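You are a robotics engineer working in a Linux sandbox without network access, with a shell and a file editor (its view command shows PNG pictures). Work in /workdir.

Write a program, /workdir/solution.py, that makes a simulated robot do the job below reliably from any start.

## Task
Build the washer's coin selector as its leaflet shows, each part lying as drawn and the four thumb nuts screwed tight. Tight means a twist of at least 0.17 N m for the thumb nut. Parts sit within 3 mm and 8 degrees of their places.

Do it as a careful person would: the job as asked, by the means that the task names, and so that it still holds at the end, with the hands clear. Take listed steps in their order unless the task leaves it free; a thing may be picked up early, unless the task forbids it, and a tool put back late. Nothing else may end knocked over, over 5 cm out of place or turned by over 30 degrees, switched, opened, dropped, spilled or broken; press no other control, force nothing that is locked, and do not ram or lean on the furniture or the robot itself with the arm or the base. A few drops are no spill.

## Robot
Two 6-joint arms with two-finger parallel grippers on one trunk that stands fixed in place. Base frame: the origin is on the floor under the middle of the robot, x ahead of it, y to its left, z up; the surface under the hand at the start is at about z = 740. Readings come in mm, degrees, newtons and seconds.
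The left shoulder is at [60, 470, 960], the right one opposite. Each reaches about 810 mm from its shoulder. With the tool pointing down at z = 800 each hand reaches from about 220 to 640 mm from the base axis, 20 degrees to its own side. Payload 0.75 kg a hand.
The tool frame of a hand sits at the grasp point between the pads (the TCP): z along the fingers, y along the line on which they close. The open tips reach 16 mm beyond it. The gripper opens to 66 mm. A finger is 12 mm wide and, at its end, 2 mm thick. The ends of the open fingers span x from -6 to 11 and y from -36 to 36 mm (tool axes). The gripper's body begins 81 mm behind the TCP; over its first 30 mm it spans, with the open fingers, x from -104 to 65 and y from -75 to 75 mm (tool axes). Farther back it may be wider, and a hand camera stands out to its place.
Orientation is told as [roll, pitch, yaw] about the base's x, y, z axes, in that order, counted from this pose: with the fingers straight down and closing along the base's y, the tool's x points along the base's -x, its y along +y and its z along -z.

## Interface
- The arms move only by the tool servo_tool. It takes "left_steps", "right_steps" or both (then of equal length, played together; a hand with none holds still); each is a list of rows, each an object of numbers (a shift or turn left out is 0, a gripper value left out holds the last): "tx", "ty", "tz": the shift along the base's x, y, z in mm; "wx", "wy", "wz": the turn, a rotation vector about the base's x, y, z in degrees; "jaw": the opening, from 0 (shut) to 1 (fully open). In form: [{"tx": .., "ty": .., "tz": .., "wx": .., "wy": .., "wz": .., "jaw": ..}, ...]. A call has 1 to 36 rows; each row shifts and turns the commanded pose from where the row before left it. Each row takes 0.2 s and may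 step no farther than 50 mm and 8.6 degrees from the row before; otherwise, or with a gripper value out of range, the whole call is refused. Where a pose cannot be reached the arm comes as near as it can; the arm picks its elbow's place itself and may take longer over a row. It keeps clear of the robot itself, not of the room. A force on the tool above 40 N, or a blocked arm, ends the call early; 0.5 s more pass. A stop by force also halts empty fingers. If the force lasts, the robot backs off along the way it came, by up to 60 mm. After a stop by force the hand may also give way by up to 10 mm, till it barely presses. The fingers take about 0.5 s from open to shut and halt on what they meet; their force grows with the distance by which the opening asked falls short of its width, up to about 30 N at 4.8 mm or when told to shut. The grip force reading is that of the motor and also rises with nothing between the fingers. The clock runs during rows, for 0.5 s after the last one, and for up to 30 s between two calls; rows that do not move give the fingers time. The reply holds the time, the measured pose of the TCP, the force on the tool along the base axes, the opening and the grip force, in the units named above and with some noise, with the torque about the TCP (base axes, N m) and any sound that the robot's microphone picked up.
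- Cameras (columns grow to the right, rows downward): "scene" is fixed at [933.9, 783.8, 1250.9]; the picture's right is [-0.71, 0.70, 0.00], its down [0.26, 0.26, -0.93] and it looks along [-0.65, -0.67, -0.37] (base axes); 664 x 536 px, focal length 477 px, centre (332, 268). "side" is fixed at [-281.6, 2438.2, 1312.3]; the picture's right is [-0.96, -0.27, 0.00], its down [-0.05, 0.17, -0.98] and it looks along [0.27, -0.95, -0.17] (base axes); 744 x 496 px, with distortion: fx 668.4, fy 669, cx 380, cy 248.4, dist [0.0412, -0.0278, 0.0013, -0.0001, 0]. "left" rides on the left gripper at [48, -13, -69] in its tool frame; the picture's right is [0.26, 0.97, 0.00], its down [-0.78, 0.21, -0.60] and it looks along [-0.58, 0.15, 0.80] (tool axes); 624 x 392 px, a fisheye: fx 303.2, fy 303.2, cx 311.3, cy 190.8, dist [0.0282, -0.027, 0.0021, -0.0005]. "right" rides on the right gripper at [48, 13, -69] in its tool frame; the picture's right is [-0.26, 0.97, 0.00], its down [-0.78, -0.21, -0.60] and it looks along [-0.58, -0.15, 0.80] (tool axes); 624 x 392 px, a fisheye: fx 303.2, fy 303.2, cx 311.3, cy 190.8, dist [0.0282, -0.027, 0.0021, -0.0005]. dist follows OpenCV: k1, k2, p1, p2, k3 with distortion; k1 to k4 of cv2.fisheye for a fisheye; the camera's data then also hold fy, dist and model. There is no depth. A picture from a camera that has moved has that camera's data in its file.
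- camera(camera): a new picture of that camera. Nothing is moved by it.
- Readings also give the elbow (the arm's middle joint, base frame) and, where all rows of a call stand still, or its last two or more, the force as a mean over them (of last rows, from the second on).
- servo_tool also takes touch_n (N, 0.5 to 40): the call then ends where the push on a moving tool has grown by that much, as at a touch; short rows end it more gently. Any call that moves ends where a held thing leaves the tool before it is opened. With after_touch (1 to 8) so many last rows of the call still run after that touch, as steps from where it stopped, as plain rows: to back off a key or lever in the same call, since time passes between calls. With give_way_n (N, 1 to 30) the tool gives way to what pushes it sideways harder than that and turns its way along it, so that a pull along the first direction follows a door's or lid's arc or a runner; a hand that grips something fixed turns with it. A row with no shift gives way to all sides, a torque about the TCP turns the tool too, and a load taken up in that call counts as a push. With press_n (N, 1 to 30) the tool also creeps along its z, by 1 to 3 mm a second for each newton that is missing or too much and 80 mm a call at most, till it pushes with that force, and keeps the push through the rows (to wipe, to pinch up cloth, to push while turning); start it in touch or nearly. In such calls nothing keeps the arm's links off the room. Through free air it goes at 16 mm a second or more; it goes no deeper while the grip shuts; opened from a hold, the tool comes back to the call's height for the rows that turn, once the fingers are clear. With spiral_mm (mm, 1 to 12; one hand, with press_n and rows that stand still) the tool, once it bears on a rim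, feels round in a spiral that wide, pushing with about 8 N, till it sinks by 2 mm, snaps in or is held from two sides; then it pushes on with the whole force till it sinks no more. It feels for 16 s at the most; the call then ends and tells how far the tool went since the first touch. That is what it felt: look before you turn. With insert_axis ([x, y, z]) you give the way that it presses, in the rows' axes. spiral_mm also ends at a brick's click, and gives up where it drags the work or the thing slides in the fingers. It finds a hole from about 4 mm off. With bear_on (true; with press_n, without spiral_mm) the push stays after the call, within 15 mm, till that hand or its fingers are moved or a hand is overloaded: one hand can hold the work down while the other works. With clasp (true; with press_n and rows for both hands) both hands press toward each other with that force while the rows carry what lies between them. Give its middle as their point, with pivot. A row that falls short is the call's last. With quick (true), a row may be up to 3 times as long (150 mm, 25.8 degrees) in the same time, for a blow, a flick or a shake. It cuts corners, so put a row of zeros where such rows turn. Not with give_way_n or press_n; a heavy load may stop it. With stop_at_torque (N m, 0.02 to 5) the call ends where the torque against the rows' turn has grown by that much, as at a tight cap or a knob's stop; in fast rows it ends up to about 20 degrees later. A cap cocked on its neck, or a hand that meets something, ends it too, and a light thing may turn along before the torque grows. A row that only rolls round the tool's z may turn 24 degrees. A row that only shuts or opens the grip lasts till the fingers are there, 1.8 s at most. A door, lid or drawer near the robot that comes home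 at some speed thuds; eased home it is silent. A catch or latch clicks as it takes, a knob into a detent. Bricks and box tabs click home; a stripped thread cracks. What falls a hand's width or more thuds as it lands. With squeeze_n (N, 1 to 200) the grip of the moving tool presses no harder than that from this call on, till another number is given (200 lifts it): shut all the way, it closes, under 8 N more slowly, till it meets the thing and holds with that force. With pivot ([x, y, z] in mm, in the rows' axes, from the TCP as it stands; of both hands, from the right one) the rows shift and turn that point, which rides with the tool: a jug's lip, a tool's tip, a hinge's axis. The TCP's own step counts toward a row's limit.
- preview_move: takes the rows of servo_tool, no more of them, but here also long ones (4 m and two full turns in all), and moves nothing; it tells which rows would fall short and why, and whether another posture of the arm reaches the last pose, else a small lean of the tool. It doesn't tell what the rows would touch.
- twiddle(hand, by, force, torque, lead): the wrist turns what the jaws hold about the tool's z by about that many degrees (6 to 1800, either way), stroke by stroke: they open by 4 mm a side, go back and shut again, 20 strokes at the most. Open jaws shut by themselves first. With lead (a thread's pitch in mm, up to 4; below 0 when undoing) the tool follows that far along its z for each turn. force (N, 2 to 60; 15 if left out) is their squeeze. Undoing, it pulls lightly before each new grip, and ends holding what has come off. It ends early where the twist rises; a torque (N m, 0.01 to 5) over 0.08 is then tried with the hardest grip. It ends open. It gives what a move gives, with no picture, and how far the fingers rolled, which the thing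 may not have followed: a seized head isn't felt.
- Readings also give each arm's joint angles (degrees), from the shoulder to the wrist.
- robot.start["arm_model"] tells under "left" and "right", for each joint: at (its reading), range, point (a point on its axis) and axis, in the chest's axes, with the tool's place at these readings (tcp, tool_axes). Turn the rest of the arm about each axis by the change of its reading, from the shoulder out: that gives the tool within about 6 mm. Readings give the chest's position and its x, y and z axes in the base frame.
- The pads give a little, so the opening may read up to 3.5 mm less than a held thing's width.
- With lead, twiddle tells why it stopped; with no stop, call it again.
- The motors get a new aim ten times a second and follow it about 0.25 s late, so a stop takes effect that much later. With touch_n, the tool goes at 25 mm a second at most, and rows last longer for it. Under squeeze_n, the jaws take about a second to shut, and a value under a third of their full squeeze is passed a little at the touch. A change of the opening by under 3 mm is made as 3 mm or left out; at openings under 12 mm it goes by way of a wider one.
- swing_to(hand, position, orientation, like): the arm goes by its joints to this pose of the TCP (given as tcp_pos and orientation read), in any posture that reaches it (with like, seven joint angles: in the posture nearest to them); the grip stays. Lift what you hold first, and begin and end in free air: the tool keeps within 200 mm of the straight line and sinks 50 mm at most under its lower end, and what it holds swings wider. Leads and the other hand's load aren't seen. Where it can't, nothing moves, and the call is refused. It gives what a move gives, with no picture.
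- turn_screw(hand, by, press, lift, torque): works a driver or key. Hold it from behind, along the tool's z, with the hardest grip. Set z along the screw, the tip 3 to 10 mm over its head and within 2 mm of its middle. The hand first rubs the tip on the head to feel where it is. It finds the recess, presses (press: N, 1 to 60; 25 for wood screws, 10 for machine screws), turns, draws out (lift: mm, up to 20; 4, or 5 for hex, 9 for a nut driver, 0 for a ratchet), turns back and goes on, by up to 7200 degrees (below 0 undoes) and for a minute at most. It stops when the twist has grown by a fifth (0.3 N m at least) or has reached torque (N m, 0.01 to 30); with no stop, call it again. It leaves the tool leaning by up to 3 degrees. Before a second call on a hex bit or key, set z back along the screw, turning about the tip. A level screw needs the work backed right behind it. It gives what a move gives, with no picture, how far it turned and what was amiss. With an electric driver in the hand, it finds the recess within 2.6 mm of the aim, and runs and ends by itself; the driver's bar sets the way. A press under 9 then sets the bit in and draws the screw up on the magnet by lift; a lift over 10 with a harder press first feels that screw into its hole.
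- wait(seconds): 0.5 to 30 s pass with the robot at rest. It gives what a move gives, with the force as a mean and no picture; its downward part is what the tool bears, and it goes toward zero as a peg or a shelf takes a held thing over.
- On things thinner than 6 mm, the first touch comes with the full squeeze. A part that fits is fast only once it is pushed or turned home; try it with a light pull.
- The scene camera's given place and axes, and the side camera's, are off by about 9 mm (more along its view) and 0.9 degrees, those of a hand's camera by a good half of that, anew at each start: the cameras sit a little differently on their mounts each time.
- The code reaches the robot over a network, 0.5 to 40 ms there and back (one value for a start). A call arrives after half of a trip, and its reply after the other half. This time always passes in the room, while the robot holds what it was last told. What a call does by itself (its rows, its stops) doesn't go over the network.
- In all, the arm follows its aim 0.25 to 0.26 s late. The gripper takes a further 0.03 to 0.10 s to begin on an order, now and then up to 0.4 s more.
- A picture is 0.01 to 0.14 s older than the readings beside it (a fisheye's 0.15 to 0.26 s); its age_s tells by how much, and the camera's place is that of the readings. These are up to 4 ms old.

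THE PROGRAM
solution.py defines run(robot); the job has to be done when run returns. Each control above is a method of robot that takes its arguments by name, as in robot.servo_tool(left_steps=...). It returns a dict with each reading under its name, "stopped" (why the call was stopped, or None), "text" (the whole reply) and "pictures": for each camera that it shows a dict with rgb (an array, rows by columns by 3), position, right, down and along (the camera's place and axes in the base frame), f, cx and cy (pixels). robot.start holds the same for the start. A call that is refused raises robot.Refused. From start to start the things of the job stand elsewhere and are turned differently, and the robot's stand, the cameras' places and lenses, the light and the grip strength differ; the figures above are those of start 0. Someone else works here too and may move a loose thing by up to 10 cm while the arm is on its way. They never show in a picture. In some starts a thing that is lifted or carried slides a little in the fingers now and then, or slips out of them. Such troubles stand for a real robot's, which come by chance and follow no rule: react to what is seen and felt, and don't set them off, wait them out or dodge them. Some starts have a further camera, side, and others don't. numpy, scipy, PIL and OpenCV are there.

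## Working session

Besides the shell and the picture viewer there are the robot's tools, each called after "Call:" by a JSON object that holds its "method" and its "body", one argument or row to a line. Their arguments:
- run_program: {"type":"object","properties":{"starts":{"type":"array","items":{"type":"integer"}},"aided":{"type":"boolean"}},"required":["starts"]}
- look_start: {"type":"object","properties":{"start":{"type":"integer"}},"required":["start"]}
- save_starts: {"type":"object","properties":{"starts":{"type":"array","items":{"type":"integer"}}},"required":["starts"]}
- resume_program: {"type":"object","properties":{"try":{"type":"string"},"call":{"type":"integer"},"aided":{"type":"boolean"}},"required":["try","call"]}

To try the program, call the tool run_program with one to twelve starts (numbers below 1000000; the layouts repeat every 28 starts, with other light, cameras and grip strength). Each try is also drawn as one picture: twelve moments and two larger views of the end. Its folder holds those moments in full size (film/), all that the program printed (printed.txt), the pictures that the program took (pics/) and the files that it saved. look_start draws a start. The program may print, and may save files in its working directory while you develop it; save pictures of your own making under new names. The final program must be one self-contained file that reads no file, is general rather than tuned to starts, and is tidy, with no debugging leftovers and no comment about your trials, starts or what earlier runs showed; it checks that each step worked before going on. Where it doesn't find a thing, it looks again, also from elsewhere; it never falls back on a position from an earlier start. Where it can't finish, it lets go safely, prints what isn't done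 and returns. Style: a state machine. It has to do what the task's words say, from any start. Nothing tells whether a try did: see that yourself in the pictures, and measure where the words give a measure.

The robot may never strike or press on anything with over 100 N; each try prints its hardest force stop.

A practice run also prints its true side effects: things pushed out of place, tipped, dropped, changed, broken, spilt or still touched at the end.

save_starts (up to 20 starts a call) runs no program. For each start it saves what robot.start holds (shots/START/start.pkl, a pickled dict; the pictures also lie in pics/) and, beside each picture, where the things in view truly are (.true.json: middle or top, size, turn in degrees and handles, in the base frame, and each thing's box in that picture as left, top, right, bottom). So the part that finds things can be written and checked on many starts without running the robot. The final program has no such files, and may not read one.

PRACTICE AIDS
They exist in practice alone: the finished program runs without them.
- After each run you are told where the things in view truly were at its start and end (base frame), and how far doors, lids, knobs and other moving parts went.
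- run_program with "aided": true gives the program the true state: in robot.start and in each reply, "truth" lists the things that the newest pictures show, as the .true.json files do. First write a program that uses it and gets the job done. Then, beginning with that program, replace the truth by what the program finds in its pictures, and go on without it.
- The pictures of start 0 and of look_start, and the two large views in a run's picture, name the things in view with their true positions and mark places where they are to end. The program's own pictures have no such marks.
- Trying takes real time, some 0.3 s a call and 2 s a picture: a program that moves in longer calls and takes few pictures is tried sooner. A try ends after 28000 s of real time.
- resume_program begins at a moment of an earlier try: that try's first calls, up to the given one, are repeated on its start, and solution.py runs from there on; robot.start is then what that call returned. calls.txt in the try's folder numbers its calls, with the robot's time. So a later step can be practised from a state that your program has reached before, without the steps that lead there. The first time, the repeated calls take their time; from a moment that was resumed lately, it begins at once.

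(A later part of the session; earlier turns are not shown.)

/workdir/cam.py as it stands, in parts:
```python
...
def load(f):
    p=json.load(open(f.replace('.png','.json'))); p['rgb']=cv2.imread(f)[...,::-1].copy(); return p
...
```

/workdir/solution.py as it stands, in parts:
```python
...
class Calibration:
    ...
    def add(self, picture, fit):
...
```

```bash
cd /workdir && awk -F'[][]' '$2>=1385' runs/037_start43/notes.txt | grep -v "down\|sight" | cut -c1-170; for d in runs/036* runs/037*; do echo -n "${d:5}: "; grep "INSPECT nut" $d/notes.txt | tail -4 | tr -d '[]' | awk '{printf "%s(%s) ",$NF,$4}'; echo; done
```

```text
[1385]   nut 0.73 [-4.76 -4.98  0.25] height 1.20
[1386]   nutgrip 23.70 33.10 [-0.3   0.26  0.04 -0.28  0.69 -2.91]
[1387]   turned 0.40 twist 0.01 open 23.70 [3.1, 1.0, -7.1]
[1388] == turn_nut nut right
[1393]   nut 0.79 [-5.   -4.96  0.14] height 0.40
[1394]   nutgrip 23.40 33.40 [-0.21  0.05  0.04  0.06  0.57  0.06]
[1395]    >> servo_tool stopped in row 22 (right hand): the torque grew by the amount asked; the commanded pose is now the measured one
[1395]   turned -0.04 twist -0.27 open 23.40 [-3.9, -2.7, 0.2]
[1396] == nip_up nut right
[1401]   nut 0.77 [-4.83 -5.    0.2 ] height -0.04
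[1402]   nutgrip 23.70 32.60 [-0.11  0.04 -0.25  0.38  0.43 -0.05]
[1409] ! nip -0.04 friction 0.06 max 0.33
[1409]   twists [0.1  0.12 0.03 0.11 0.18 0.33 0.33] 23.40
[1410] == nip_up nut right
[1414]   nut 0.77 [-5.84 -5.83  0.15] height -0.04
[1414] == doubt_nut nut right
[1414] ! doubt nut -0.04
[1415] == choose nut right
[1416] == check nut right
[1419]   CHECK nut 2 0.55 [-1.82 -1.49  0.68  1.23 -0.3   2.8 ]
[1419] == choose nut right
[1419] == start_nut nut right
[1419] ! stroke right 288 0.13
[1419] == turn_nut nut right
[1423]   nut 0.78 [-0.63 -1.29  0.22] height -0.04
[1424]   nutgrip 23.80 33.60 [-0.3   0.25 -0.1   0.3   0.84 -1.  ]
[1425]    >> servo_tool stopped in row 3 (right hand): the torque grew by the amount asked; the commanded pose is now the measured one
[1425]   turned -0.07 twist -0.31 open 23.40 [4.9, 5.8, 0.6]
[1426] == nip_up nut right
[1431]   nut 0.77 [-0.66 -1.18  0.16] height -0.07
[1432]   nutgrip 23.80 32.90 [-0.4   0.16  0.    0.14  0.62 -0.69]
[1439] ! nip -0.07 friction 0.07 max 0.31
[1439]   twists [ 0.15  0.17 -0.01  0.15  0.21  0.29  0.31] 23.40
[1440] == nip_up nut right
[1444]   nut 0.77 [-0.74 -1.1   0.35] height -0.07
[1445]   nutgrip 23.80 32.90 [-0.3   0.35 -0.3  -0.2   0.54 -0.39]
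[1452] ! nip -0.07 friction 0.07 max 0.36
[1452]   twists [0.1  0.09 0.05 0.1  0.21 0.29 0.36] 23.40
[1454] == choose nut right
[1454] == inspect nut right
[1464]   INSPECT nut 0.81 [ 1.61  0.16  0.02  0.69  0.11 -0.34]
[1464]   INSPECT nut 0.69 [-0.88  0.27  1.2   0.81 -0.47 -0.48]
[1464]   INSPECT nut 0.64 [ 1.28  2.65  1.79 -0.14 -0.14  0.46]
[1464]   INSPECT cover 0.62 [-0.04 -0.04  0.26  0.9   0.22 -0.22]
[1464]   INSPECT nut 0.76 [ 0.91  0.2  -0.5   0.01 -0.08 -0.28]
[1464] == choose nut right
[1464] == finish nut right
036_start28: 0.02(0.74) -0.36(0.77) 0.05(0.66) 0.11(0.78) 
036_start29: -0.17(0.67) 0.2(0.80) -0.37(0.77) 0.01(0.63) 
036_start31: -0.31(0.77) -0.28(0.72) 0.27(0.81) -0.24(0.68) 
036_start32: -0.44(0.72) -0.35(0.80) -0.1(0.72) 0.03(0.77) 
036_start33: -0.57(0.67) -0.24(0.79) -0.26(0.74) -0.05(0.73) 
036_start34: 0.(0.81) -0.18(0.67) -0.33(0.80) -0.35(0.79) 
036_start35: -0.5(0.65) -0.35(0.82) -0.17(0.76) -0.63(0.75) 
036_start36: -0.5(0.73) 0.04(0.73) -0.36(0.76) -0.42(0.75) 
036_start37: -0.34(0.65) -0.24(0.81) -0.21(0.77) -0.15(0.78) 
036_start38: -0.52(0.77) 0.01(0.78) -0.22(0.78) -0.15(0.66) 
036_start53: -0.38(0.80) -0.34(0.68) -0.28(0.78) -0.2(0.77) 
036_start54: -0.4(0.78) -0.51(0.67) 0.15(0.76) -0.16(0.74) 
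037_start30: -0.37(0.79) -0.59(0.76) -0.09(0.76) -0.65(0.71) 
037_start39: -0.17(0.78) 0.03(0.76) -0.36(0.77) -0.48(0.73) 
037_start41: -0.27(0.78) -0.32(0.70) -0.13(0.73) -0.37(0.76) 
037_start42: -0.32(0.68) -0.13(0.71) -0.46(0.77) 0.13(0.79) 
037_start43: -0.34(0.81) -0.48(0.69) 0.46(0.64) -0.28(0.76) 
037_start44: -0.33(0.78) -0.25(0.73) -0.41(0.68) -0.18(0.77) 
037_start47: 0.2(0.62) -0.4(0.75) -0.26(0.78) -0.06(0.81) 
037_start49: 0.02(0.63) -0.69(0.72) -0.3(0.78) 0.06(0.79) 
037_start50: -0.52(0.73) -0.18(0.79) -0.06(0.74) -0.04(0.75) 
037_start59: -0.28(0.67) 0.03(0.77) -0.52(0.81) -0.29(0.74) 
037_start63: -0.33(0.66) -0.48(0.72) -0.3(0.80) -0.28(0.75) 
037_start65: -0.33(0.64) -1.04(0.70) -0.3(0.81) -0.72(0.76) 
```

```bash
cd /workdir && ls runs/037_start59/film runs/037_start59/pics | head -40; python3 - <<'E'
import cv2,numpy as np
ims=[]
for s in (59,39):
    im=cv2.imread(f'/workdir/runs/037_start{s}/film.png');print(im.shape)
    b=im[600:1000,:640]
    m=(b[...,0]>180)&(b[...,2]>180)&(b[...,1]<110)
    y,x=np.nonzero(m);cx,cy=int(np.median(x)),int(np.median(y))
    c=b[max(0,cy-45):cy+45,max(0,cx-70):cx+70];ims.append(cv2.resize(c,(700,450),interpolation=cv2.INTER_CUBIC))
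cv2.imwrite('/workdir/pics/m1.png',np.hstack(ims))
E
```

```text
runs/037_start59/film:
00_0s.png
01_50s.png
02_143s.png
03_224s.png
04_348s.png
05_537s.png
06_814s.png
07_1003s.png
08_1240s.png
09_1526s.png
10_1976s.png
11_2346s.png

runs/037_start59/pics:
000_left.json
000_left.png
000_right.json
000_right.png
000_scene.json
000_scene.png
000_side.json
000_side.png
006_left.json
006_left.png
008_left.json
008_left.png
011_left.json
011_left.png
013_left.json
013_left.png
016_left.json
016_left.png
018_left.json
018_left.png
021_left.json
021_left.png
023_left.json
023_left.png
026_right.json
(1000, 1280, 3)
(1000, 1280, 3)
```

View /workdir/pics/m1.png

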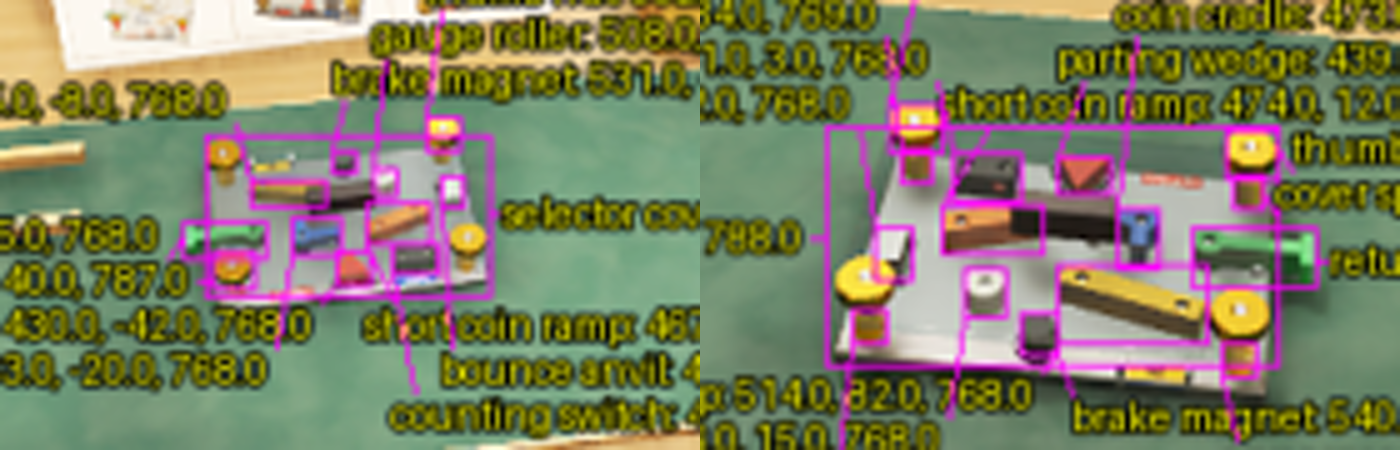

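```bash
cd /workdir && cp -r src src_bak8 && cat build.py && cat src/a_geometry.py
```

```text
import glob,sys
src=''.join(open(f).read() for f in sorted(glob.glob('/workdir/src/*.py')))
if sys.argv[1:]==['final']: src=''.join(l for l in src.splitlines(True) if not l.rstrip().endswith('#D'))
else: src+=''.join('\n\n'+open(f).read() for f in sys.argv[1:])+open('/workdir/harness.py').read()
compile(src,'solution.py','exec');open('/workdir/solution.py','w').write(src);print(len(src.splitlines()),'lines')
"""Builds the washer's coin selector as its leaflet shows.

Lengths are in mm and angles in degrees. A pose is a 4 x 4 matrix.
"""
import copy
import os
import time
from collections import Counter
from functools import lru_cache
from itertools import product

os.environ.setdefault("OPENBLAS_NUM_THREADS", "1")

import cv2
import numpy as np
from scipy.linalg import block_diag
from scipy.optimize import linear_sum_assignment
from scipy.spatial import ConvexHull, cKDTree
from scipy.spatial.transform import Rotation

# ------------------------------------------------------------------------------------------------ poses

EX, EY, EZ = np.eye(3)
TOOL_DOWN = np.diag([-1.0, 1.0, -1.0])


def unit(v):
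    v = np.asarray(v, float)
    return v / np.maximum(np.linalg.norm(v, axis=-1, keepdims=True), 1e-9)


def spin(vector):
    """Rotation matrix of a rotation vector in degrees."""
    return cv2.Rodrigues(np.radians(np.asarray(vector, float)))[0]


def spin_vector(R):
    return Rotation.from_matrix(R).as_rotvec(degrees=True)


def angle(a, b):
    return float(np.degrees(np.arccos(np.clip(unit(a) @ unit(b), -1, 1))))


def heading(v):
    return float(np.degrees(np.arctan2(v[1], v[0])))


def wrap(degrees):
    return (degrees + 180) % 360 - 180


def pose(R=np.eye(3), t=(0, 0, 0)):
    T = np.eye(4)
    T[:3, :3], T[:3, 3] = R, t
    return T


def inverse(T):
    return pose(T[:3, :3].T, -T[:3, :3].T @ T[:3, 3])


def carry(T, points):
    return np.asarray(points, float) @ T[:3, :3].T + T[:3, 3]


def shifted(T, offset):
    return pose(T[:3, :3], T[:3, 3] + offset)


def turned(T, vector, about):
    R = spin(vector)
    return pose(R @ T[:3, :3], R @ (T[:3, 3] - about) + about)


def nudged(T, step):
    """T after a step of three turns about its own origin and three shifts."""
    return pose(spin(step[:3]) @ T[:3, :3], T[:3, 3] + step[3:])


def step_between(A, B):
    """The step with which nudged() takes A to B."""
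    return np.r_[spin_vector(B[:3, :3] @ A[:3, :3].T), B[:3, 3] - A[:3, 3]]


def lever(offset):
    """The matrix that turns a step of a body about one point into the same step about the point `offset` away."""
    A = np.eye(6)
    A[3:, :3] = np.radians(np.cross(np.eye(3), offset)).T
    return A


def aligning(a, b):
    """The smallest rotation that takes direction a to direction b."""
    axis = np.cross(a, b)
    if np.linalg.norm(axis) < 1e-6:
        axis = np.cross(a, EY if abs(a[1]) < 0.9 else EX)
    return spin(unit(axis) * angle(a, b))


def stiffness(turn_sd, shift_sd, axes=np.eye(3)):
    """Weights of a pose prior whose standard deviations are given along the columns of axes."""
    W = np.zeros((6, 6))
    W[:3, :3] = axes.T / np.broadcast_to(turn_sd, 3)[:, None]
    W[3:, 3:] = axes.T / np.broadcast_to(shift_sd, 3)[:, None]
    return W


# ------------------------------------------------------------------------------------------------ shapes

class Solid:
    """A convex body, kept as its corners and its bounding planes."""

    def __init__(self, corners):
        self.corners = np.asarray(corners, float)
        self.planes = np.unique(ConvexHull(self.corners).equations.round(4), axis=0)
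        self.middle = (self.corners.min(0) + self.corners.max(0)) / 2
        self.reach = np.linalg.norm(self.corners - self.middle, axis=1).max()

    def distance(self, points):
        """Distance from the surface, negative inside; too small beside corners."""
        return (points @ self.planes[:, :3].T + self.planes[:, 3]).max(-1)

    def hides(self, eye, points, margin):
        start = self.planes[:, :3] @ eye + self.planes[:, 3] - margin
        slope = (points - eye) @ self.planes[:, :3].T
        cut = -start / np.where(np.abs(slope) < 1e-9, 1e-9, slope)
        enter = np.where(slope < 0, cut, 0).max(1)
        leave = np.where(slope >= 0, cut, 1).min(1)
        return np.maximum(enter, 0) < np.minimum(leave, 1)


def edge_samples(a, b, n1, n2, radius, spacing):
    """Rows of (corner point, tangent, the two faces' normals, rounding radius, side) along a straight edge."""
    a, b = np.asarray(a, float), np.asarray(b, float)
    count = max(1, int(np.linalg.norm(b - a) / spacing))
    share = (np.arange(count) + 0.75) / (count + 0.5)
    rest = np.r_[unit(b - a), n1, n2, radius, 0]
    return np.c_[a + share[:, None] * (b - a), np.tile(rest, (count, 1))]


def ring_samples(u, v, r, z, up, outward, radius, spacing):
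    count = max(12, int(2 * np.pi * r / spacing))
    a = np.arange(count) * 2 * np.pi / count
    out = np.c_[np.cos(a), np.sin(a), 0 * a]
    return np.c_[out * r + [u, v, z], np.cross(EZ, out), np.tile(EZ * up, (count, 1)), out * outward,
                 np.full(count, radius), np.zeros(count)]


class Prism(Solid):
    """An upright prism over a convex outline that runs anticlockwise."""

    def __init__(self, outline, z0, z1, radius=0.3, spacing=2.0):
        foot, top = (np.c_[outline, np.full(len(outline), z)] for z in (z0, z1))
        super().__init__(np.r_[foot, top])
        out = unit(np.cross(np.roll(foot, -1, 0) - foot, EZ))
        rows = []
        for i in range(len(outline)):
            rows += [edge_samples(top[i - 1], top[i], EZ, out[i - 1], radius, spacing),
                     edge_samples(foot[i - 1], foot[i], -EZ, out[i - 1], radius, spacing),
                     edge_samples(foot[i], top[i], out[i - 1], out[i], radius, spacing)]
        self.edges = np.vstack(rows)


class Cylinder(Solid):
    def __init__(self, u, v, r, z0, z1, radius=0.3, spacing=2.0):
        a = np.arange(16) * np.pi / 8
        ring = np.c_[u + r * np.cos(a), v + r * np.sin(a), 0 * a]
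        super().__init__(np.r_[ring + z0 * EZ, ring + z1 * EZ])
        flank = edge_samples([u, v, z0], [u, v, z1], 0 * EZ, 0 * EZ, r, spacing)
        side = np.eye(14)[13]
        self.edges = np.vstack([ring_samples(u, v, r, z1, 1, 1, radius, spacing),
                                ring_samples(u, v, r, z0, -1, 1, radius, spacing), flank + side, flank - side])


def rectangle(u, v, width, depth):
    return np.array([[-1, -1], [1, -1], [1, 1], [-1, 1]]) * [width / 2, depth / 2] + [u, v]


def widened(outline, by):
    along = unit(np.roll(outline, -1, 0) - outline)
    out = along[:, ::-1] * [1, -1]
    before = np.roll(out, 1, 0)
    return outline + by * (out + before) / (1 + (out * before).sum(1, keepdims=True))


def block(u, v, width, depth, z0, z1, **style):
    return Prism(rectangle(u, v, width, depth), z0, z1, **style)


def bore(u, v, diameter, z0, z1):
    """The two rims of a through hole."""
    return np.r_[ring_samples(u, v, diameter / 2, z1, 1, -1, 0.2, 1.3),
                 ring_samples(u, v, diameter / 2, z0, -1, -1, 0.2, 1.3)]


def painted(outline, z, spacing=2.5):
    """The border of a flat mark on a top face."""
    ring = np.c_[outline, np.full(len(outline), z)]
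    return np.vstack([edge_samples(a, b, EZ, EZ, 0, spacing) for a, b in zip(ring, np.roll(ring, -1, 0))])


class Shape:
    """A rigid thing made of convex solids, with the edges by which it is found in pictures. Of a polished one only
    the top face shows, since its sides mirror the ground."""

    def __init__(self, solids, marks=(), plain=(), is_polished=False):
        self.solids, self.is_polished = list(solids) + list(plain), is_polished
        rows = []
        for solid in solids:
            E = solid.edges
            probes = [E[:, :3] + 0.3 * (E[:, 6:9] - E[:, 9:12]), E[:, :3] + 0.3 * (E[:, 9:12] - E[:, 6:9])]
            buried = np.zeros(len(E), bool)
            for other in self.solids:
                if other is not solid:
                    buried |= (other.distance(probes[1]) < 0) | (other.distance(E[:, :3]) < -0.1)
            rows.append(E[~buried])
        self.edges = np.vstack(rows + list(marks) + [np.zeros((0, 14))])
        self.corners = np.vstack([solid.corners for solid in self.solids] or [self.edges[:, :3]])
        self.reach = np.linalg.norm(self.corners, axis=1).max()

    def distance(self, points):
        return np.min([solid.distance(points) for solid in self.solids], axis=0)

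    def hides(self, eye, points, margin=0.0):
        hidden = np.zeros(len(points), bool)
        way = unit(points - eye)
        for solid in self.solids:
            offset = solid.middle - eye
            near = offset @ offset - (way @ offset) ** 2 < (solid.reach + margin + 0.1) ** 2
            near &= ~hidden
            if near.any():
                hidden[near] = solid.hides(eye, points[near], margin)
        return hidden

    def outline(self, eye):
        """For an eye in the shape's frame: each edge sample's seen point, its outward direction where it is a
        silhouette (else zero), and whether the shape itself leaves it visible."""
        E = self.edges
        corner, tangent, n1, n2, radius, side = E[:, :3], E[:, 3:6], E[:, 6:9], E[:, 9:12], E[:, 12:13], E[:, 13]
        to_eye = unit(eye - corner)
        sees1, sees2 = (n1 * to_eye).sum(1) > 0, (n2 * to_eye).sum(1) > 0
        across = unit(np.cross(tangent, to_eye))
        across *= np.where(side != 0, side, np.sign((across * (n1 + n2)).sum(1)))[:, None]
        silhouette = (sees1 != sees2) | (side != 0)
        centre = corner - radius * (n1 + n2) / np.maximum(1 + (n1 * n2).sum(1, keepdims=True), 0.2)
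        points = centre + radius * np.where(silhouette[:, None], across, unit(n1 + n2))
        probe = np.where((side != 0)[:, None], points + 0.1 * across, corner + 0.1 * (n1 + n2))
        visible = sees1 | sees2 | (side != 0)
        visible[visible] = ~self.hides(eye, probe[visible])
        return points, across * silhouette[:, None], visible
```

```bash
cd /workdir && cat src/c_vision.py src/e_calibration.py
```

```text
# ------------------------------------------------------------------------------------------------ pictures

class Picture:
    """A picture of a hand camera. `camera` is its pose; `blockers` lists (shape, pose, margin) that may hide things."""

    BINS = 8

    def __init__(self, data, camera, blockers=()):
        self.data, self.rgb = data, data["rgb"]
        self.camera, self.blockers = camera, list(blockers)
        self.focal = np.array([data["f"], data.get("fy", data["f"])])
        self.centre = np.array([data["cx"], data["cy"]])
        self.dist = np.asarray(data["dist"], float)[:4]
        self.size = np.array(self.rgb.shape[1::-1])
        self.smooth = cv2.GaussianBlur(self.rgb.astype(np.float32), (0, 0), 0.7)
        steps = np.linalg.norm(self.smooth[2::3, ::3] - self.smooth[:-2:3, ::3], axis=2) / 2
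        self.faint = max(2.0, 2.5 * float(np.percentile(steps[steps > 0], 35)))
        self._responses = None

    @property
    def eye(self):
        return self.camera[:3, 3]

    def placed(self, camera, blockers):
        """The same picture with another pose of its camera and other blockers."""
        other = copy.copy(self)
        other.camera, other.blockers = camera, list(blockers)
        return other

    def _stretch(self, theta):
        t, k = theta * theta, self.dist
        return 1 + t * (k[0] + t * (k[1] + t * (k[2] + t * k[3])))

    def project(self, points):
        c = (points - self.eye) @ self.camera[:3, :3]
        r = np.maximum(np.hypot(c[..., 0], c[..., 1]), 1e-9)
        theta = np.minimum(np.arctan2(r, c[..., 2]), 1.5)
        return self.centre + self.focal * c[..., :2] * (theta * self._stretch(theta) / r)[..., None]

    def rays(self, pixels):
        xy = (np.asarray(pixels, float) - self.centre) / self.focal
        r = np.maximum(np.linalg.norm(xy, axis=-1, keepdims=True), 1e-9)
        theta = r
        for _ in range(6):
            theta = r / self._stretch(theta)
        return np.concatenate([xy * np.sin(theta) / r, np.cos(theta)], -1) @ self.camera[:3, :3].T

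    def onto(self, pixels, z):
        """Where the pixels' rays meet the level plane at height z."""
        way = self.rays(pixels)
        return self.eye + way * (z - self.eye[2]) / np.minimum(way[..., 2:], -0.02)

    def inside(self, pixels, border=4):
        lit = np.linalg.norm(pixels - self.centre, axis=-1) < 0.52 * self.size[0] - border
        return lit & (pixels >= border).all(-1) & (pixels < self.size - 1 - border).all(-1)

    def shows(self, points, pixels=None):
        seen = self.inside(self.project(points) if pixels is None else pixels)
        for shape, T, margin in self.blockers:
            if seen.any():
                back = inverse(T)
                seen[seen] = ~shape.hides(carry(back, self.eye), carry(back, points[seen]), margin)
        return seen

    def colours(self, pixels):
        if not np.size(pixels):
            return np.zeros((0, 3))
        grid = np.asarray(pixels, np.float32).reshape(-1, np.shape(pixels)[-2], 2)
        found = cv2.remap(self.smooth, grid, None, cv2.INTER_LINEAR, borderMode=cv2.BORDER_REPLICATE)
        return found.reshape(np.shape(pixels)[:-1] + (3,))

    def responses(self):
        """For each of BINS directions, how clearly an edge runs across that direction within a pixel or so."""
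        if self._responses is None:
            image = cv2.GaussianBlur(self.smooth, (0, 0), 0.7)
            gx, gy = (cv2.Sobel(image, cv2.CV_32F, dx, 1 - dx, scale=0.125) for dx in (1, 0))
            xx, yy, xy = (gx * gx).sum(2), (gy * gy).sum(2), (gx * gy).sum(2)
            power = np.sqrt((xx - yy) ** 2 + 4 * xy ** 2) + 1e-6
            strength = power / (power + self.faint ** 2)
            crest = strength * np.sqrt(power / cv2.dilate(power, np.ones((5, 5))))
            maps = []
            for k in range(self.BINS):
                double = 2 * np.pi * k / self.BINS
                along = np.maximum(((xx - yy) * np.cos(double) + 2 * xy * np.sin(double)) / power, 0)
                maps.append(cv2.dilate(np.uint8(255 * crest * along * along), np.ones((3, 3))))
            self._responses = np.array(maps)
        return self._responses

    def trace(self, shape, T):
        """The visible edge samples of a shape: points, pixels, normals (outward on silhouettes), silhouette flags."""
        points, outward, visible = shape.outline(carry(inverse(T), self.eye))
        if shape.is_polished:
            visible &= np.maximum(shape.edges[:, 6:9] @ T[2, :3], shape.edges[:, 9:12] @ T[2, :3]) > 0.6
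        points = carry(T, points[visible])
        pixels = self.project(points)
        seen = self.shows(points, pixels)
        points, pixels, outward = points[seen], pixels[seen], outward[visible][seen] @ T[:3, :3].T
        along = self.project(points + 0.2 * shape.edges[visible, 3:6][seen] @ T[:3, :3].T) - pixels
        normals = unit(along[:, ::-1] * [-1, 1])
        flip = ((self.project(points + 0.2 * outward) - pixels) * normals).sum(1) < 0
        normals[flip] *= -1
        return points, pixels, normals, outward.any(1)

    def nearest_edges(self, pixels, normals, span):
        """Along each normal, the offset of the likeliest edge within span pixels, and how clear it is (0 to 1)."""
        s = np.arange(-span - 1, span + 1.01, 0.5)
        grid = pixels[:, None] + s[None, :, None] * normals[:, None]
        side = normals[:, None, ::-1] * [-1.2, 1.2]
        before, middle, after = (self.colours(grid + k * side) for k in (-1, 0, 1))
        profile = (before + middle + after) / 3
        slope = np.linalg.norm(profile[:, 2:] - profile[:, :-2], axis=2)
        lengthwise = np.linalg.norm(after - before, axis=2)[:, 2:-2] / 2.4
        peak, s = slope[:, 1:-1], s[2:-2]
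        clear = peak ** 2 / (peak ** 2 + self.faint ** 2 + 4 * lengthwise ** 2)
        clear *= (peak >= slope[:, :-2]) & (peak > slope[:, 2:])
        worth = clear * np.sqrt(peak / (peak.max(1, keepdims=True) + 1e-6)) * np.exp(-2 * (s / span) ** 2)
        i, j = np.arange(len(pixels)), worth.argmax(1)
        a, b, c = slope[i, j], slope[i, j + 1], slope[i, j + 2]
        return s[j] + np.clip(0.25 * (a - c) / np.minimum(a - 2 * b + c, -1e-6), -0.3, 0.3), clear[i, j]

    def best_shift(self, shape, T, span):
        """Slides the shape's edges over the picture by up to span pixels. Returns the best score and pose."""
        _, pixels, normals, _ = self.trace(shape, T)
        if len(pixels) < 12:
            return 0.0, T
        every = max(1, len(pixels) // 90)
        bins = np.round(np.arctan2(normals[:, 1], normals[:, 0]) * self.BINS / np.pi).astype(int) % self.BINS
        steps = np.arange(-span, span + 1, 1 if span <= 8 else 2)
        u, v = (np.clip(pixels[::every, k, None].round().astype(int) + steps, 0, self.size[k] - 1) for k in (0, 1))
        scores = self.responses()[bins[::every, None, None], v[:, :, None], u[:, None, :]].mean(0) / 255
        row, column = np.unravel_index(scores.argmax(), scores.shape)
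        middle = pixels.mean(0)
        old, new = self.rays([middle, middle + [steps[column], steps[row]]])
        return float(scores[row, column]), shifted(T, (new - old) * np.linalg.norm(T[:3, 3] - self.eye))


class Fit:
    """A fitted pose with its covariance. `score` is the share of its edges that the pictures confirm, and `weakest`
    is that share among the edges of the least confirmed direction."""

    def __init__(self, T, score=0.0, weakest=0.0, count=0, covariance=np.eye(6) * 1e4):
        self.T, self.score, self.weakest, self.count, self.covariance = T, score, weakest, count, covariance


SWELLING = 0.2
DIRECTIONS = np.array([np.cos(np.arange(6) * np.pi / 6), np.sin(np.arange(6) * np.pi / 6)])


def fit_pose(shape, pictures, T, weights, spans=(6, 4, 3, 2), expected=None):
    """Draws the shape's edges onto those of the pictures, held by a prior of the given weights about `expected`.

    Blur and glare let a thing look a little larger or smaller than it is; that swelling is a seventh unknown."""
    expected = T if expected is None else expected
    prior = block_diag(weights.T @ weights, SWELLING ** -2)
    result = Fit(T)
    for span in spans:
        seen = []
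        for picture in pictures:
            points, pixels, normals, silhouette = picture.trace(shape, T)
            if len(points) >= 6:
                offsets, clear = picture.nearest_edges(pixels, normals, span)
                slopes = np.stack([((picture.project(points + 0.05 * e) - pixels) * normals).sum(1) / 0.05
                                   for e in np.eye(3)], 1)
                J = np.c_[np.radians(np.cross(points - T[:3, 3], slopes)), slopes, silhouette * np.linalg.norm(slopes, axis=1)]
                seen.append((J, offsets, clear, np.where(silhouette | shape.is_polished, 1.0, 0.5), normals))
        if not seen:
            return Fit(T)
        J, offsets, clear, worth, normals = (np.concatenate(column) for column in zip(*seen))
        noise = 0.4 * np.sqrt(max(1.0, len(J) / 40))
        off_prior, step = np.r_[step_between(expected, T), 0], np.zeros(7)
        for scale in (span / 2, span / 3, span / 4):
            w = worth * clear / (1 + ((offsets - J @ step) / max(scale, 0.6)) ** 2) / noise ** 2
            information = J.T @ (J * w[:, None]) + prior
            step = np.linalg.solve(information, J.T @ (w * offsets) - prior @ off_prior)
        T, step[6] = nudged(T, step[:6]), np.clip(step[6], -2 * SWELLING, 2 * SWELLING)
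        agree = clear * np.exp(-0.5 * ((offsets - J @ step) / 0.9) ** 2)
        shares = worth[:, None] * (normals @ DIRECTIONS) ** 6
        result = Fit(T, float(agree @ worth / worth.sum()), float((agree @ shares / (shares.sum(0) + 0.5)).min()), len(J),
                     np.linalg.inv(information)[:6, :6])
    return result




# ------------------------------------------------------------------------------------------------ calibration

def find_mount(arm, pictures):
    """Finds where the camera sits against the open fingers, from the mean of pictures with various backgrounds."""
    opening = pictures[0].opening
    mean = Picture({**pictures[0].data, "rgb": np.mean([p.rgb for p in pictures], axis=0, dtype=np.float32)}, arm.given_mount)
    shape = finger_edges(opening)
    points, pixels, normals, _ = mean.trace(shape, np.eye(4))
    cores = mean.project(np.array([3, opening / 2 + 3, -5]) * np.c_[np.ones(len(points)), np.sign(points[:, 1]), np.ones(len(points))])
    outward = 4 * normals * np.sign(((pixels - cores) * normals).sum(1, keepdims=True))
    steps = np.arange(-19.5, 20, 1.5)
    offsets = np.stack(np.meshgrid(steps[3:-3], steps[3:-3], steps), -1).reshape(-1, 3)
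    tried = mean.project(points[None, ::2] + offsets[:, None])
    outer, inner = (np.log(mean.colours(tried + k * outward[::2]).max(-1) + 25) for k in (1, -1))
    best = offsets[np.clip(outer - inner, -0.7, 0.7).mean(1).argmax()]
    fit = fit_pose(shape, [mean], pose(t=best), stiffness(0.35, 6), (8, 6, 4, 3, 2), np.eye(4))
    note("mount", arm.side, step_between(np.eye(4), fit.T), fit.score)  #D
    if fit.score > 0.7:
        arm.mount = inverse(fit.T) @ arm.given_mount
    return fit.score > 0.7


def level_grid(frame, us, vs):
    """Points of a frame's level plane, with rows along its first axis and columns along its second."""
    return carry(frame, np.stack(np.meshgrid(us, vs, [0], indexing="ij"), -1)[:, :, 0])


def top_view(picture, points):
    """The colours at a grid of points, and where the picture shows them."""
    pixels = picture.project(points)
    seen = picture.shows(points.reshape(-1, 3), pixels.reshape(-1, 2))
    return picture.colours(pixels), seen.reshape(points.shape[:2])


def greenness(rgb):
    return (rgb[..., 1] - rgb[..., 0]) / (rgb[..., 1] + rgb[..., 0] + 20)


def guess_plate(picture):
    """The pose of the grey, plate-sized patch in the green mat, with a score from 0 to 1."""
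    steps = np.arange(-80, 81) * 4.0
    points = level_grid(pose(t=picture.onto(picture.centre + [0, -70], PLATE_TOP)), steps, steps)
    rgb, seen = top_view(picture, points)
    green = np.clip((greenness(rgb) - 0.02) / 0.06, 0, 1) * seen
    grey = np.clip(3.5 - 10 * np.ptp(rgb, axis=2) / (rgb.max(2) + 20), 0, 1) * (1 - green) * seen
    best = (0.0, np.eye(4))
    grid = level_grid(np.eye(4), steps[45:-45], steps[45:-45])
    for turn in range(-110, -69, 5):
        outside = (np.abs(grid @ spin(turn * EZ))[..., :2] - [97, 67]).max(-1)
        inner, outer = (((outside > low) & (outside < low + 18)).astype(np.float32) for low in (-20, 2))
        shares = [cv2.filter2D(layer.astype(np.float32), -1, ring / ring.sum(), borderType=cv2.BORDER_CONSTANT)
                  for layer, ring in ((grey - green, inner), (green, outer))]
        score = np.minimum(*shares) + 0.5 * (shares[0] + shares[1])
        if score.max() / 2 > best[0]:
            best = (score.max() / 2, pose(spin(turn * EZ), points[np.unravel_index(score.argmax(), score.shape)]))
    return best


def search_plate(picture, guess, spread, tries):
    """Fits the plate from a rough guess, then from poses scattered round the best so far by `spread` mm."""
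    random = np.random.default_rng(0)
    best = Fit(guess)
    for attempt in range(tries):
        scatter = random.normal(size=6) * spread * [0.3, 0.3, 0.3, 0.5, 0.5, 0.8] * (attempt > 0)
        start = picture.best_shift(PLATE, nudged(best.T if attempt % 2 else guess, scatter), int(2 * spread))[1]
        fit = fit_pose(PLATE, [picture], start, stiffness(3, 10), (12, 8, 6, 4, 3, 2))
        best = fit if fit.score > best.score else best
        if best.score > 0.5 and attempt >= 2:
            break
    return best


class Calibration:
    """Learns the plate's pose, and how the true joints and fingers of both arms differ from their readings, from
    sightings of the plate."""

    ARM_SPREAD = [2.0] * 6 + [0.3] * 3 + [1.2] * 3
    NOISE = np.diag([0.08] * 3 + [0.25] * 3) ** 2

    def __init__(self, arms):
        self.arms, self.sightings, self.plate = arms, [], None
        self.counts = {arm.side: 0 for arm in arms}
        self.state, self.prior_state = np.zeros((2, 6 + 12 * len(arms)))
        self.information = self.prior = np.diag(np.array([0.05, 0.05, 20, 100, 100, 1.0] + self.ARM_SPREAD * len(arms)) ** -2)

    def loosen(self):
        """Allows for the plate having been pushed since it was last seen."""
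        covariance = np.linalg.inv(self.information)
        covariance[2:5, 2:5] += np.diag([5.0, 20.0, 20.0]) ** 2
        self.sightings, self.prior_state, self.prior = [], self.state.copy(), np.linalg.inv(covariance)

    def add(self, picture, fit):
        if self.plate is None:
            self.plate = self.first_plate = pose(spin(heading(fit.T[:, 0]) * EZ), [*fit.T[:2, 3], PLATE_TOP])
        self.sightings.append((picture.arm, picture.joints, inverse(picture.tool) @ fit.T,
                               np.linalg.inv(fit.covariance + self.NOISE)))
        self.counts[picture.arm.side] += 1
        for _ in range(3):
            self.improve()

    def improve(self):
        information, gradient = self.prior, self.prior @ (self.state - self.prior_state)
        for arm, joints, plate_in_tool, weight in self.sightings:
            flange, slopes = forward(arm.shoulder, joints + arm.offsets)
            seen = flange @ arm.flange @ plate_in_tool
            error = step_between(self.plate, seen)
            J, first = np.zeros((6, len(self.state))), 6 + 12 * self.arms.index(arm)
            J[:, :6] = -np.eye(6)
            J[:, first:first + 12] = lever(seen[:3, 3] - flange[:3, 3]) @ np.c_[slopes, np.kron(np.eye(2), flange[:3, :3])]
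            if self.counts[arm.side] > 4 and len(self.sightings) > 1:
                weight = weight / (1 + error @ weight @ error / 30)
            information = information + J.T @ weight @ J
            gradient = gradient + J.T @ weight @ error
        self.state, self.information = self.state - np.linalg.solve(information, gradient), information
        self.plate = nudged(self.first_plate, self.state[:6])
        for arm, values in zip(self.arms, self.state[6:].reshape(-1, 12)):
            arm.offsets, arm.flange = values[:6], nudged(np.eye(4), values[6:])
```

Call:
{"method": "save_starts", "body": {
  "starts": [1001,2002,3003,4004,5005,6006,7007,8008,9009,10010,111111,222222,333333,444444,555555,666666,777777,888888,999999,123456]
}}

```text
shots/1001: start.pkl, pics/000_scene.true.json, pics/000_right.true.json, pics/000_left.true.json, pics/000_side.true.json
shots/2002: start.pkl, pics/000_scene.true.json, pics/000_right.true.json, pics/000_left.true.json, pics/000_side.true.json
shots/3003: start.pkl, pics/000_scene.true.json, pics/000_right.true.json, pics/000_left.true.json, pics/000_side.true.json
shots/4004: start.pkl, pics/000_scene.true.json, pics/000_right.true.json, pics/000_left.true.json, pics/000_side.true.json
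shots/5005: start.pkl, pics/000_scene.true.json, pics/000_right.true.json, pics/000_left.true.json, pics/000_side.true.json
shots/6006: start.pkl, pics/000_scene.true.json, pics/000_right.true.json, pics/000_left.true.json, pics/000_side.true.json
shots/7007: start.pkl, pics/000_scene.true.json, pics/000_right.true.json, pics/000_left.true.json, pics/000_side.true.json
shots/8008: start.pkl, pics/000_scene.true.json, pics/000_right.true.json, pics/000_left.true.json, pics/000_side.true.json
shots/9009: start.pkl, pics/000_scene.true.json, pics/000_right.true.json, pics/000_left.true.json, pics/000_side.true.json
shots/10010: start.pkl, pics/000_scene.true.json, pics/000_right.true.json, pics/000_left.true.json, pics/000_side.true.json
shots/111111: start.pkl, pics/000_scene.true.json, pics/000_right.true.json, pics/000_left.true.json, pics/000_side.true.json
shots/222222: start.pkl, pics/000_scene.true.json, pics/000_right.true.json, pics/000_left.true.json, pics/000_side.true.json
shots/333333: start.pkl, pics/000_scene.true.json, pics/000_right.true.json, pics/000_left.true.json, pics/000_side.true.json
shots/444444: start.pkl, pics/000_scene.true.json, pics/000_right.true.json, pics/000_left.true.json, pics/000_side.true.json
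shots/555555: start.pkl, pics/000_scene.true.json, pics/000_right.true.json, pics/000_left.true.json, pics/000_side.true.json
shots/666666: start.pkl, pics/000_scene.true.json, pics/000_right.true.json, pics/000_left.true.json, pics/000_side.true.json
shots/777777: start.pkl, pics/000_scene.true.json, pics/000_right.true.json, pics/000_left.true.json, pics/000_side.true.json
shots/888888: start.pkl, pics/000_scene.true.json, pics/000_right.true.json, pics/000_left.true.json, pics/000_side.true.json
shots/999999: start.pkl, pics/000_scene.true.json, pics/000_right.true.json, pics/000_left.true.json, pics/000_side.true.json
shots/123456: start.pkl, pics/000_scene.true.json, pics/000_right.true.json, pics/000_left.true.json, pics/000_side.true.json
```

```bash
cd /workdir && python3 - <<'E'
import pickle,glob,collections,numpy as np,json
C=collections.Counter();f=[];br=[]
for p in sorted(glob.glob('shots/*/start.pkl')):
    st=pickle.load(open(p,'rb'))
    for h in('left','right'):
        d=st['pictures'][h];C[(d['rgb'].shape,d.get('model'),len(d.get('dist',[])),tuple(np.round(st['chest position'],-1)))]+=1;f.append(d['f']);br.append((round(float(d['rgb'].mean())),p.split('/')[1]))
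print(C,min(f),max(f));br.sort();print(br[:6],br[-6:])
E
python3 build.py final; python3 -m pyflakes solution.py 2>&1 | head; python3 - <<'E'
import re,ast,collections
s=open('/workdir/solution.py').read();t=ast.parse(s)
names=collections.Counter(re.findall(r'[A-Za-z_]\w*',s))
defs=set()
for n in ast.walk(t):
    if isinstance(n,(ast.FunctionDef,ast.ClassDef)): defs.add(n.name)
    if isinstance(n,ast.Name) and isinstance(n.ctx,ast.Store): defs.add(n.id)
    if isinstance(n,ast.Attribute) and isinstance(n.ctx,ast.Store): defs.add(n.attr)
    if isinstance(n,ast.arg): defs.add(n.arg)
print([d for d in defs if names[d]==1])
for fn in ast.walk(t):
    if isinstance(fn,ast.FunctionDef):
        st={n.id for n in ast.walk(fn) if isinstance(n,ast.Name) and isinstance(n.ctx,ast.Store)}|{a.arg for a in fn.args.args}
        ld={n.id for n in ast.walk(fn) if isinstance(n,ast.Name) and isinstance(n.ctx,ast.Load)}
        u=st-ld-{'_','self'}
        if u: print(fn.name,u)
print('long',[(i+1,len(l)) for i,l in enumerate(s.split('\n')) if len(l)>130])
print(re.findall(r'.*(?:note\(|keep\(|checkpoint|#D|open\().*',s))
E
```

```text
Counter({((392, 624, 3), 'fisheye', 4, (np.float64(0.0), np.float64(0.0), np.float64(960.0))): 96}) 303.2 303.2
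[(93, '9'), (95, '9009'), (100, '3'), (104, '8'), (105, '18'), (105, '19')] [(154, '888888'), (155, '24'), (158, '111111'), (159, '1'), (160, '25'), (164, '7')]
2474 lines
python3.13: No module named pyflakes
['wrap']
long [(353, 139), (409, 137), (415, 134), (929, 135), (1067, 133), (1071, 136), (1438, 137), (1549, 132), (1593, 136), (1707, 142), (1949, 134), (2051, 136), (2245, 133)]
[]
```

```bash
cd /workdir && ls && wc -l src/*.py solution.py && cat build.py && cat ed.py
```

```text
Vs.pkl
Vs2.pkl
Vs3.pkl
an1.py
an2.py
an3.py
an4.py
an5.py
an6.py
an7.py
an8.py
an9.py
ba2.py
ba_finger.py
ba_parts.py
ba_plate.py
ba_plate2.py
backoff.pkl
base_exp.py
build.py
cam.py
conf.pkl
dev.py
dg.py
downs.pkl
e1.py
e2.py
e3.py
e4.py
ed.py
exp1.py
exp1a.py
exp2.py
exp3.py
exp4.py
exp5.py
exp6.py
exp7.py
flipnuts.pkl
harness.py
ins.pkl
kin.py
lib0.py
mock.py
old_d_arm.py
pics
places.pkl
q.py
rec.pkl
runs
shots
show.sh
solution.py
src
src_bak1
src_bak2
src_bak3
src_bak4
src_bak5
src_bak6
src_bak7
src_bak8
start0
sv.py
t1.py
t10.py
t11.py
t12.py
t13.py
t14.py
t15.py
t16.py
t17.py
t18.py
t19.py
t2.py
t20.py
t21.py
t22.py
t23.py
t24.py
t25.py
t26.py
t27.py
t28.py
t29.py
t3.py
t30.out
t30.py
t31.py
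t32.py
t33.py
t34.py
t35.py
t36.py
t37.py
t38.pkl
t38.py
t39.py
t4.py
t40.py
t41.py
t42.py
t43.py
t44.py
t45.py
t46.py
t47.py
t48.py
t49.py
t5.py
t50.py
t51.py
t52.py
t53.py
t54.py
t55.py
t56.py
t57.py
t58.py
t59.py
t6.py
t60.py
t61.py
t62.py
t63.py
t64.py
t65.py
t66.py
t67.py
t67a.out
t67b.out
t68.py
t7.py
t8.out
t8.py
t9.py
tints.pkl
tr.py
truth_tab.py
vk.py
vq.py
vw.py
vz.py
x.py
   253 src/a_geometry.py
   187 src/b_models.py
   182 src/c_vision.py
   297 src/d_arm.py
   119 src/e_calibration.py
   209 src/f_world.py
   368 src/g_plans.py
   273 src/h_finding.py
   628 src/i_job.py
  2474 solution.py
  4990 total
import glob,sys
src=''.join(open(f).read() for f in sorted(glob.glob('/workdir/src/*.py')))
if sys.argv[1:]==['final']: src=''.join(l for l in src.splitlines(True) if not l.rstrip().endswith('#D'))
else: src+=''.join('\n\n'+open(f).read() for f in sys.argv[1:])+open('/workdir/harness.py').read()
compile(src,'solution.py','exec');open('/workdir/solution.py','w').write(src);print(len(src.splitlines()),'lines')
import os;os.chdir('/workdir')
def sub(f,a,b,n=1):
    f=f if '.' in f else [('src/'+x) for x in sorted(os.listdir('src')) if x.startswith(f)][0]
    s=open(f).read(); assert a in s,(f,a); open(f,'w').write(s.replace(a,b,n))
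def between(f,a,b,new):
    """replace from the start of a up to (not including) b"""
    f=f if '.' in f else [('src/'+x) for x in sorted(os.listdir('src')) if x.startswith(f)][0]
    s=open(f).read(); i=s.index(a); j=s.index(b,i+len(a)) if b else len(s); open(f,'w').write(s[:i]+new+s[j:])
```

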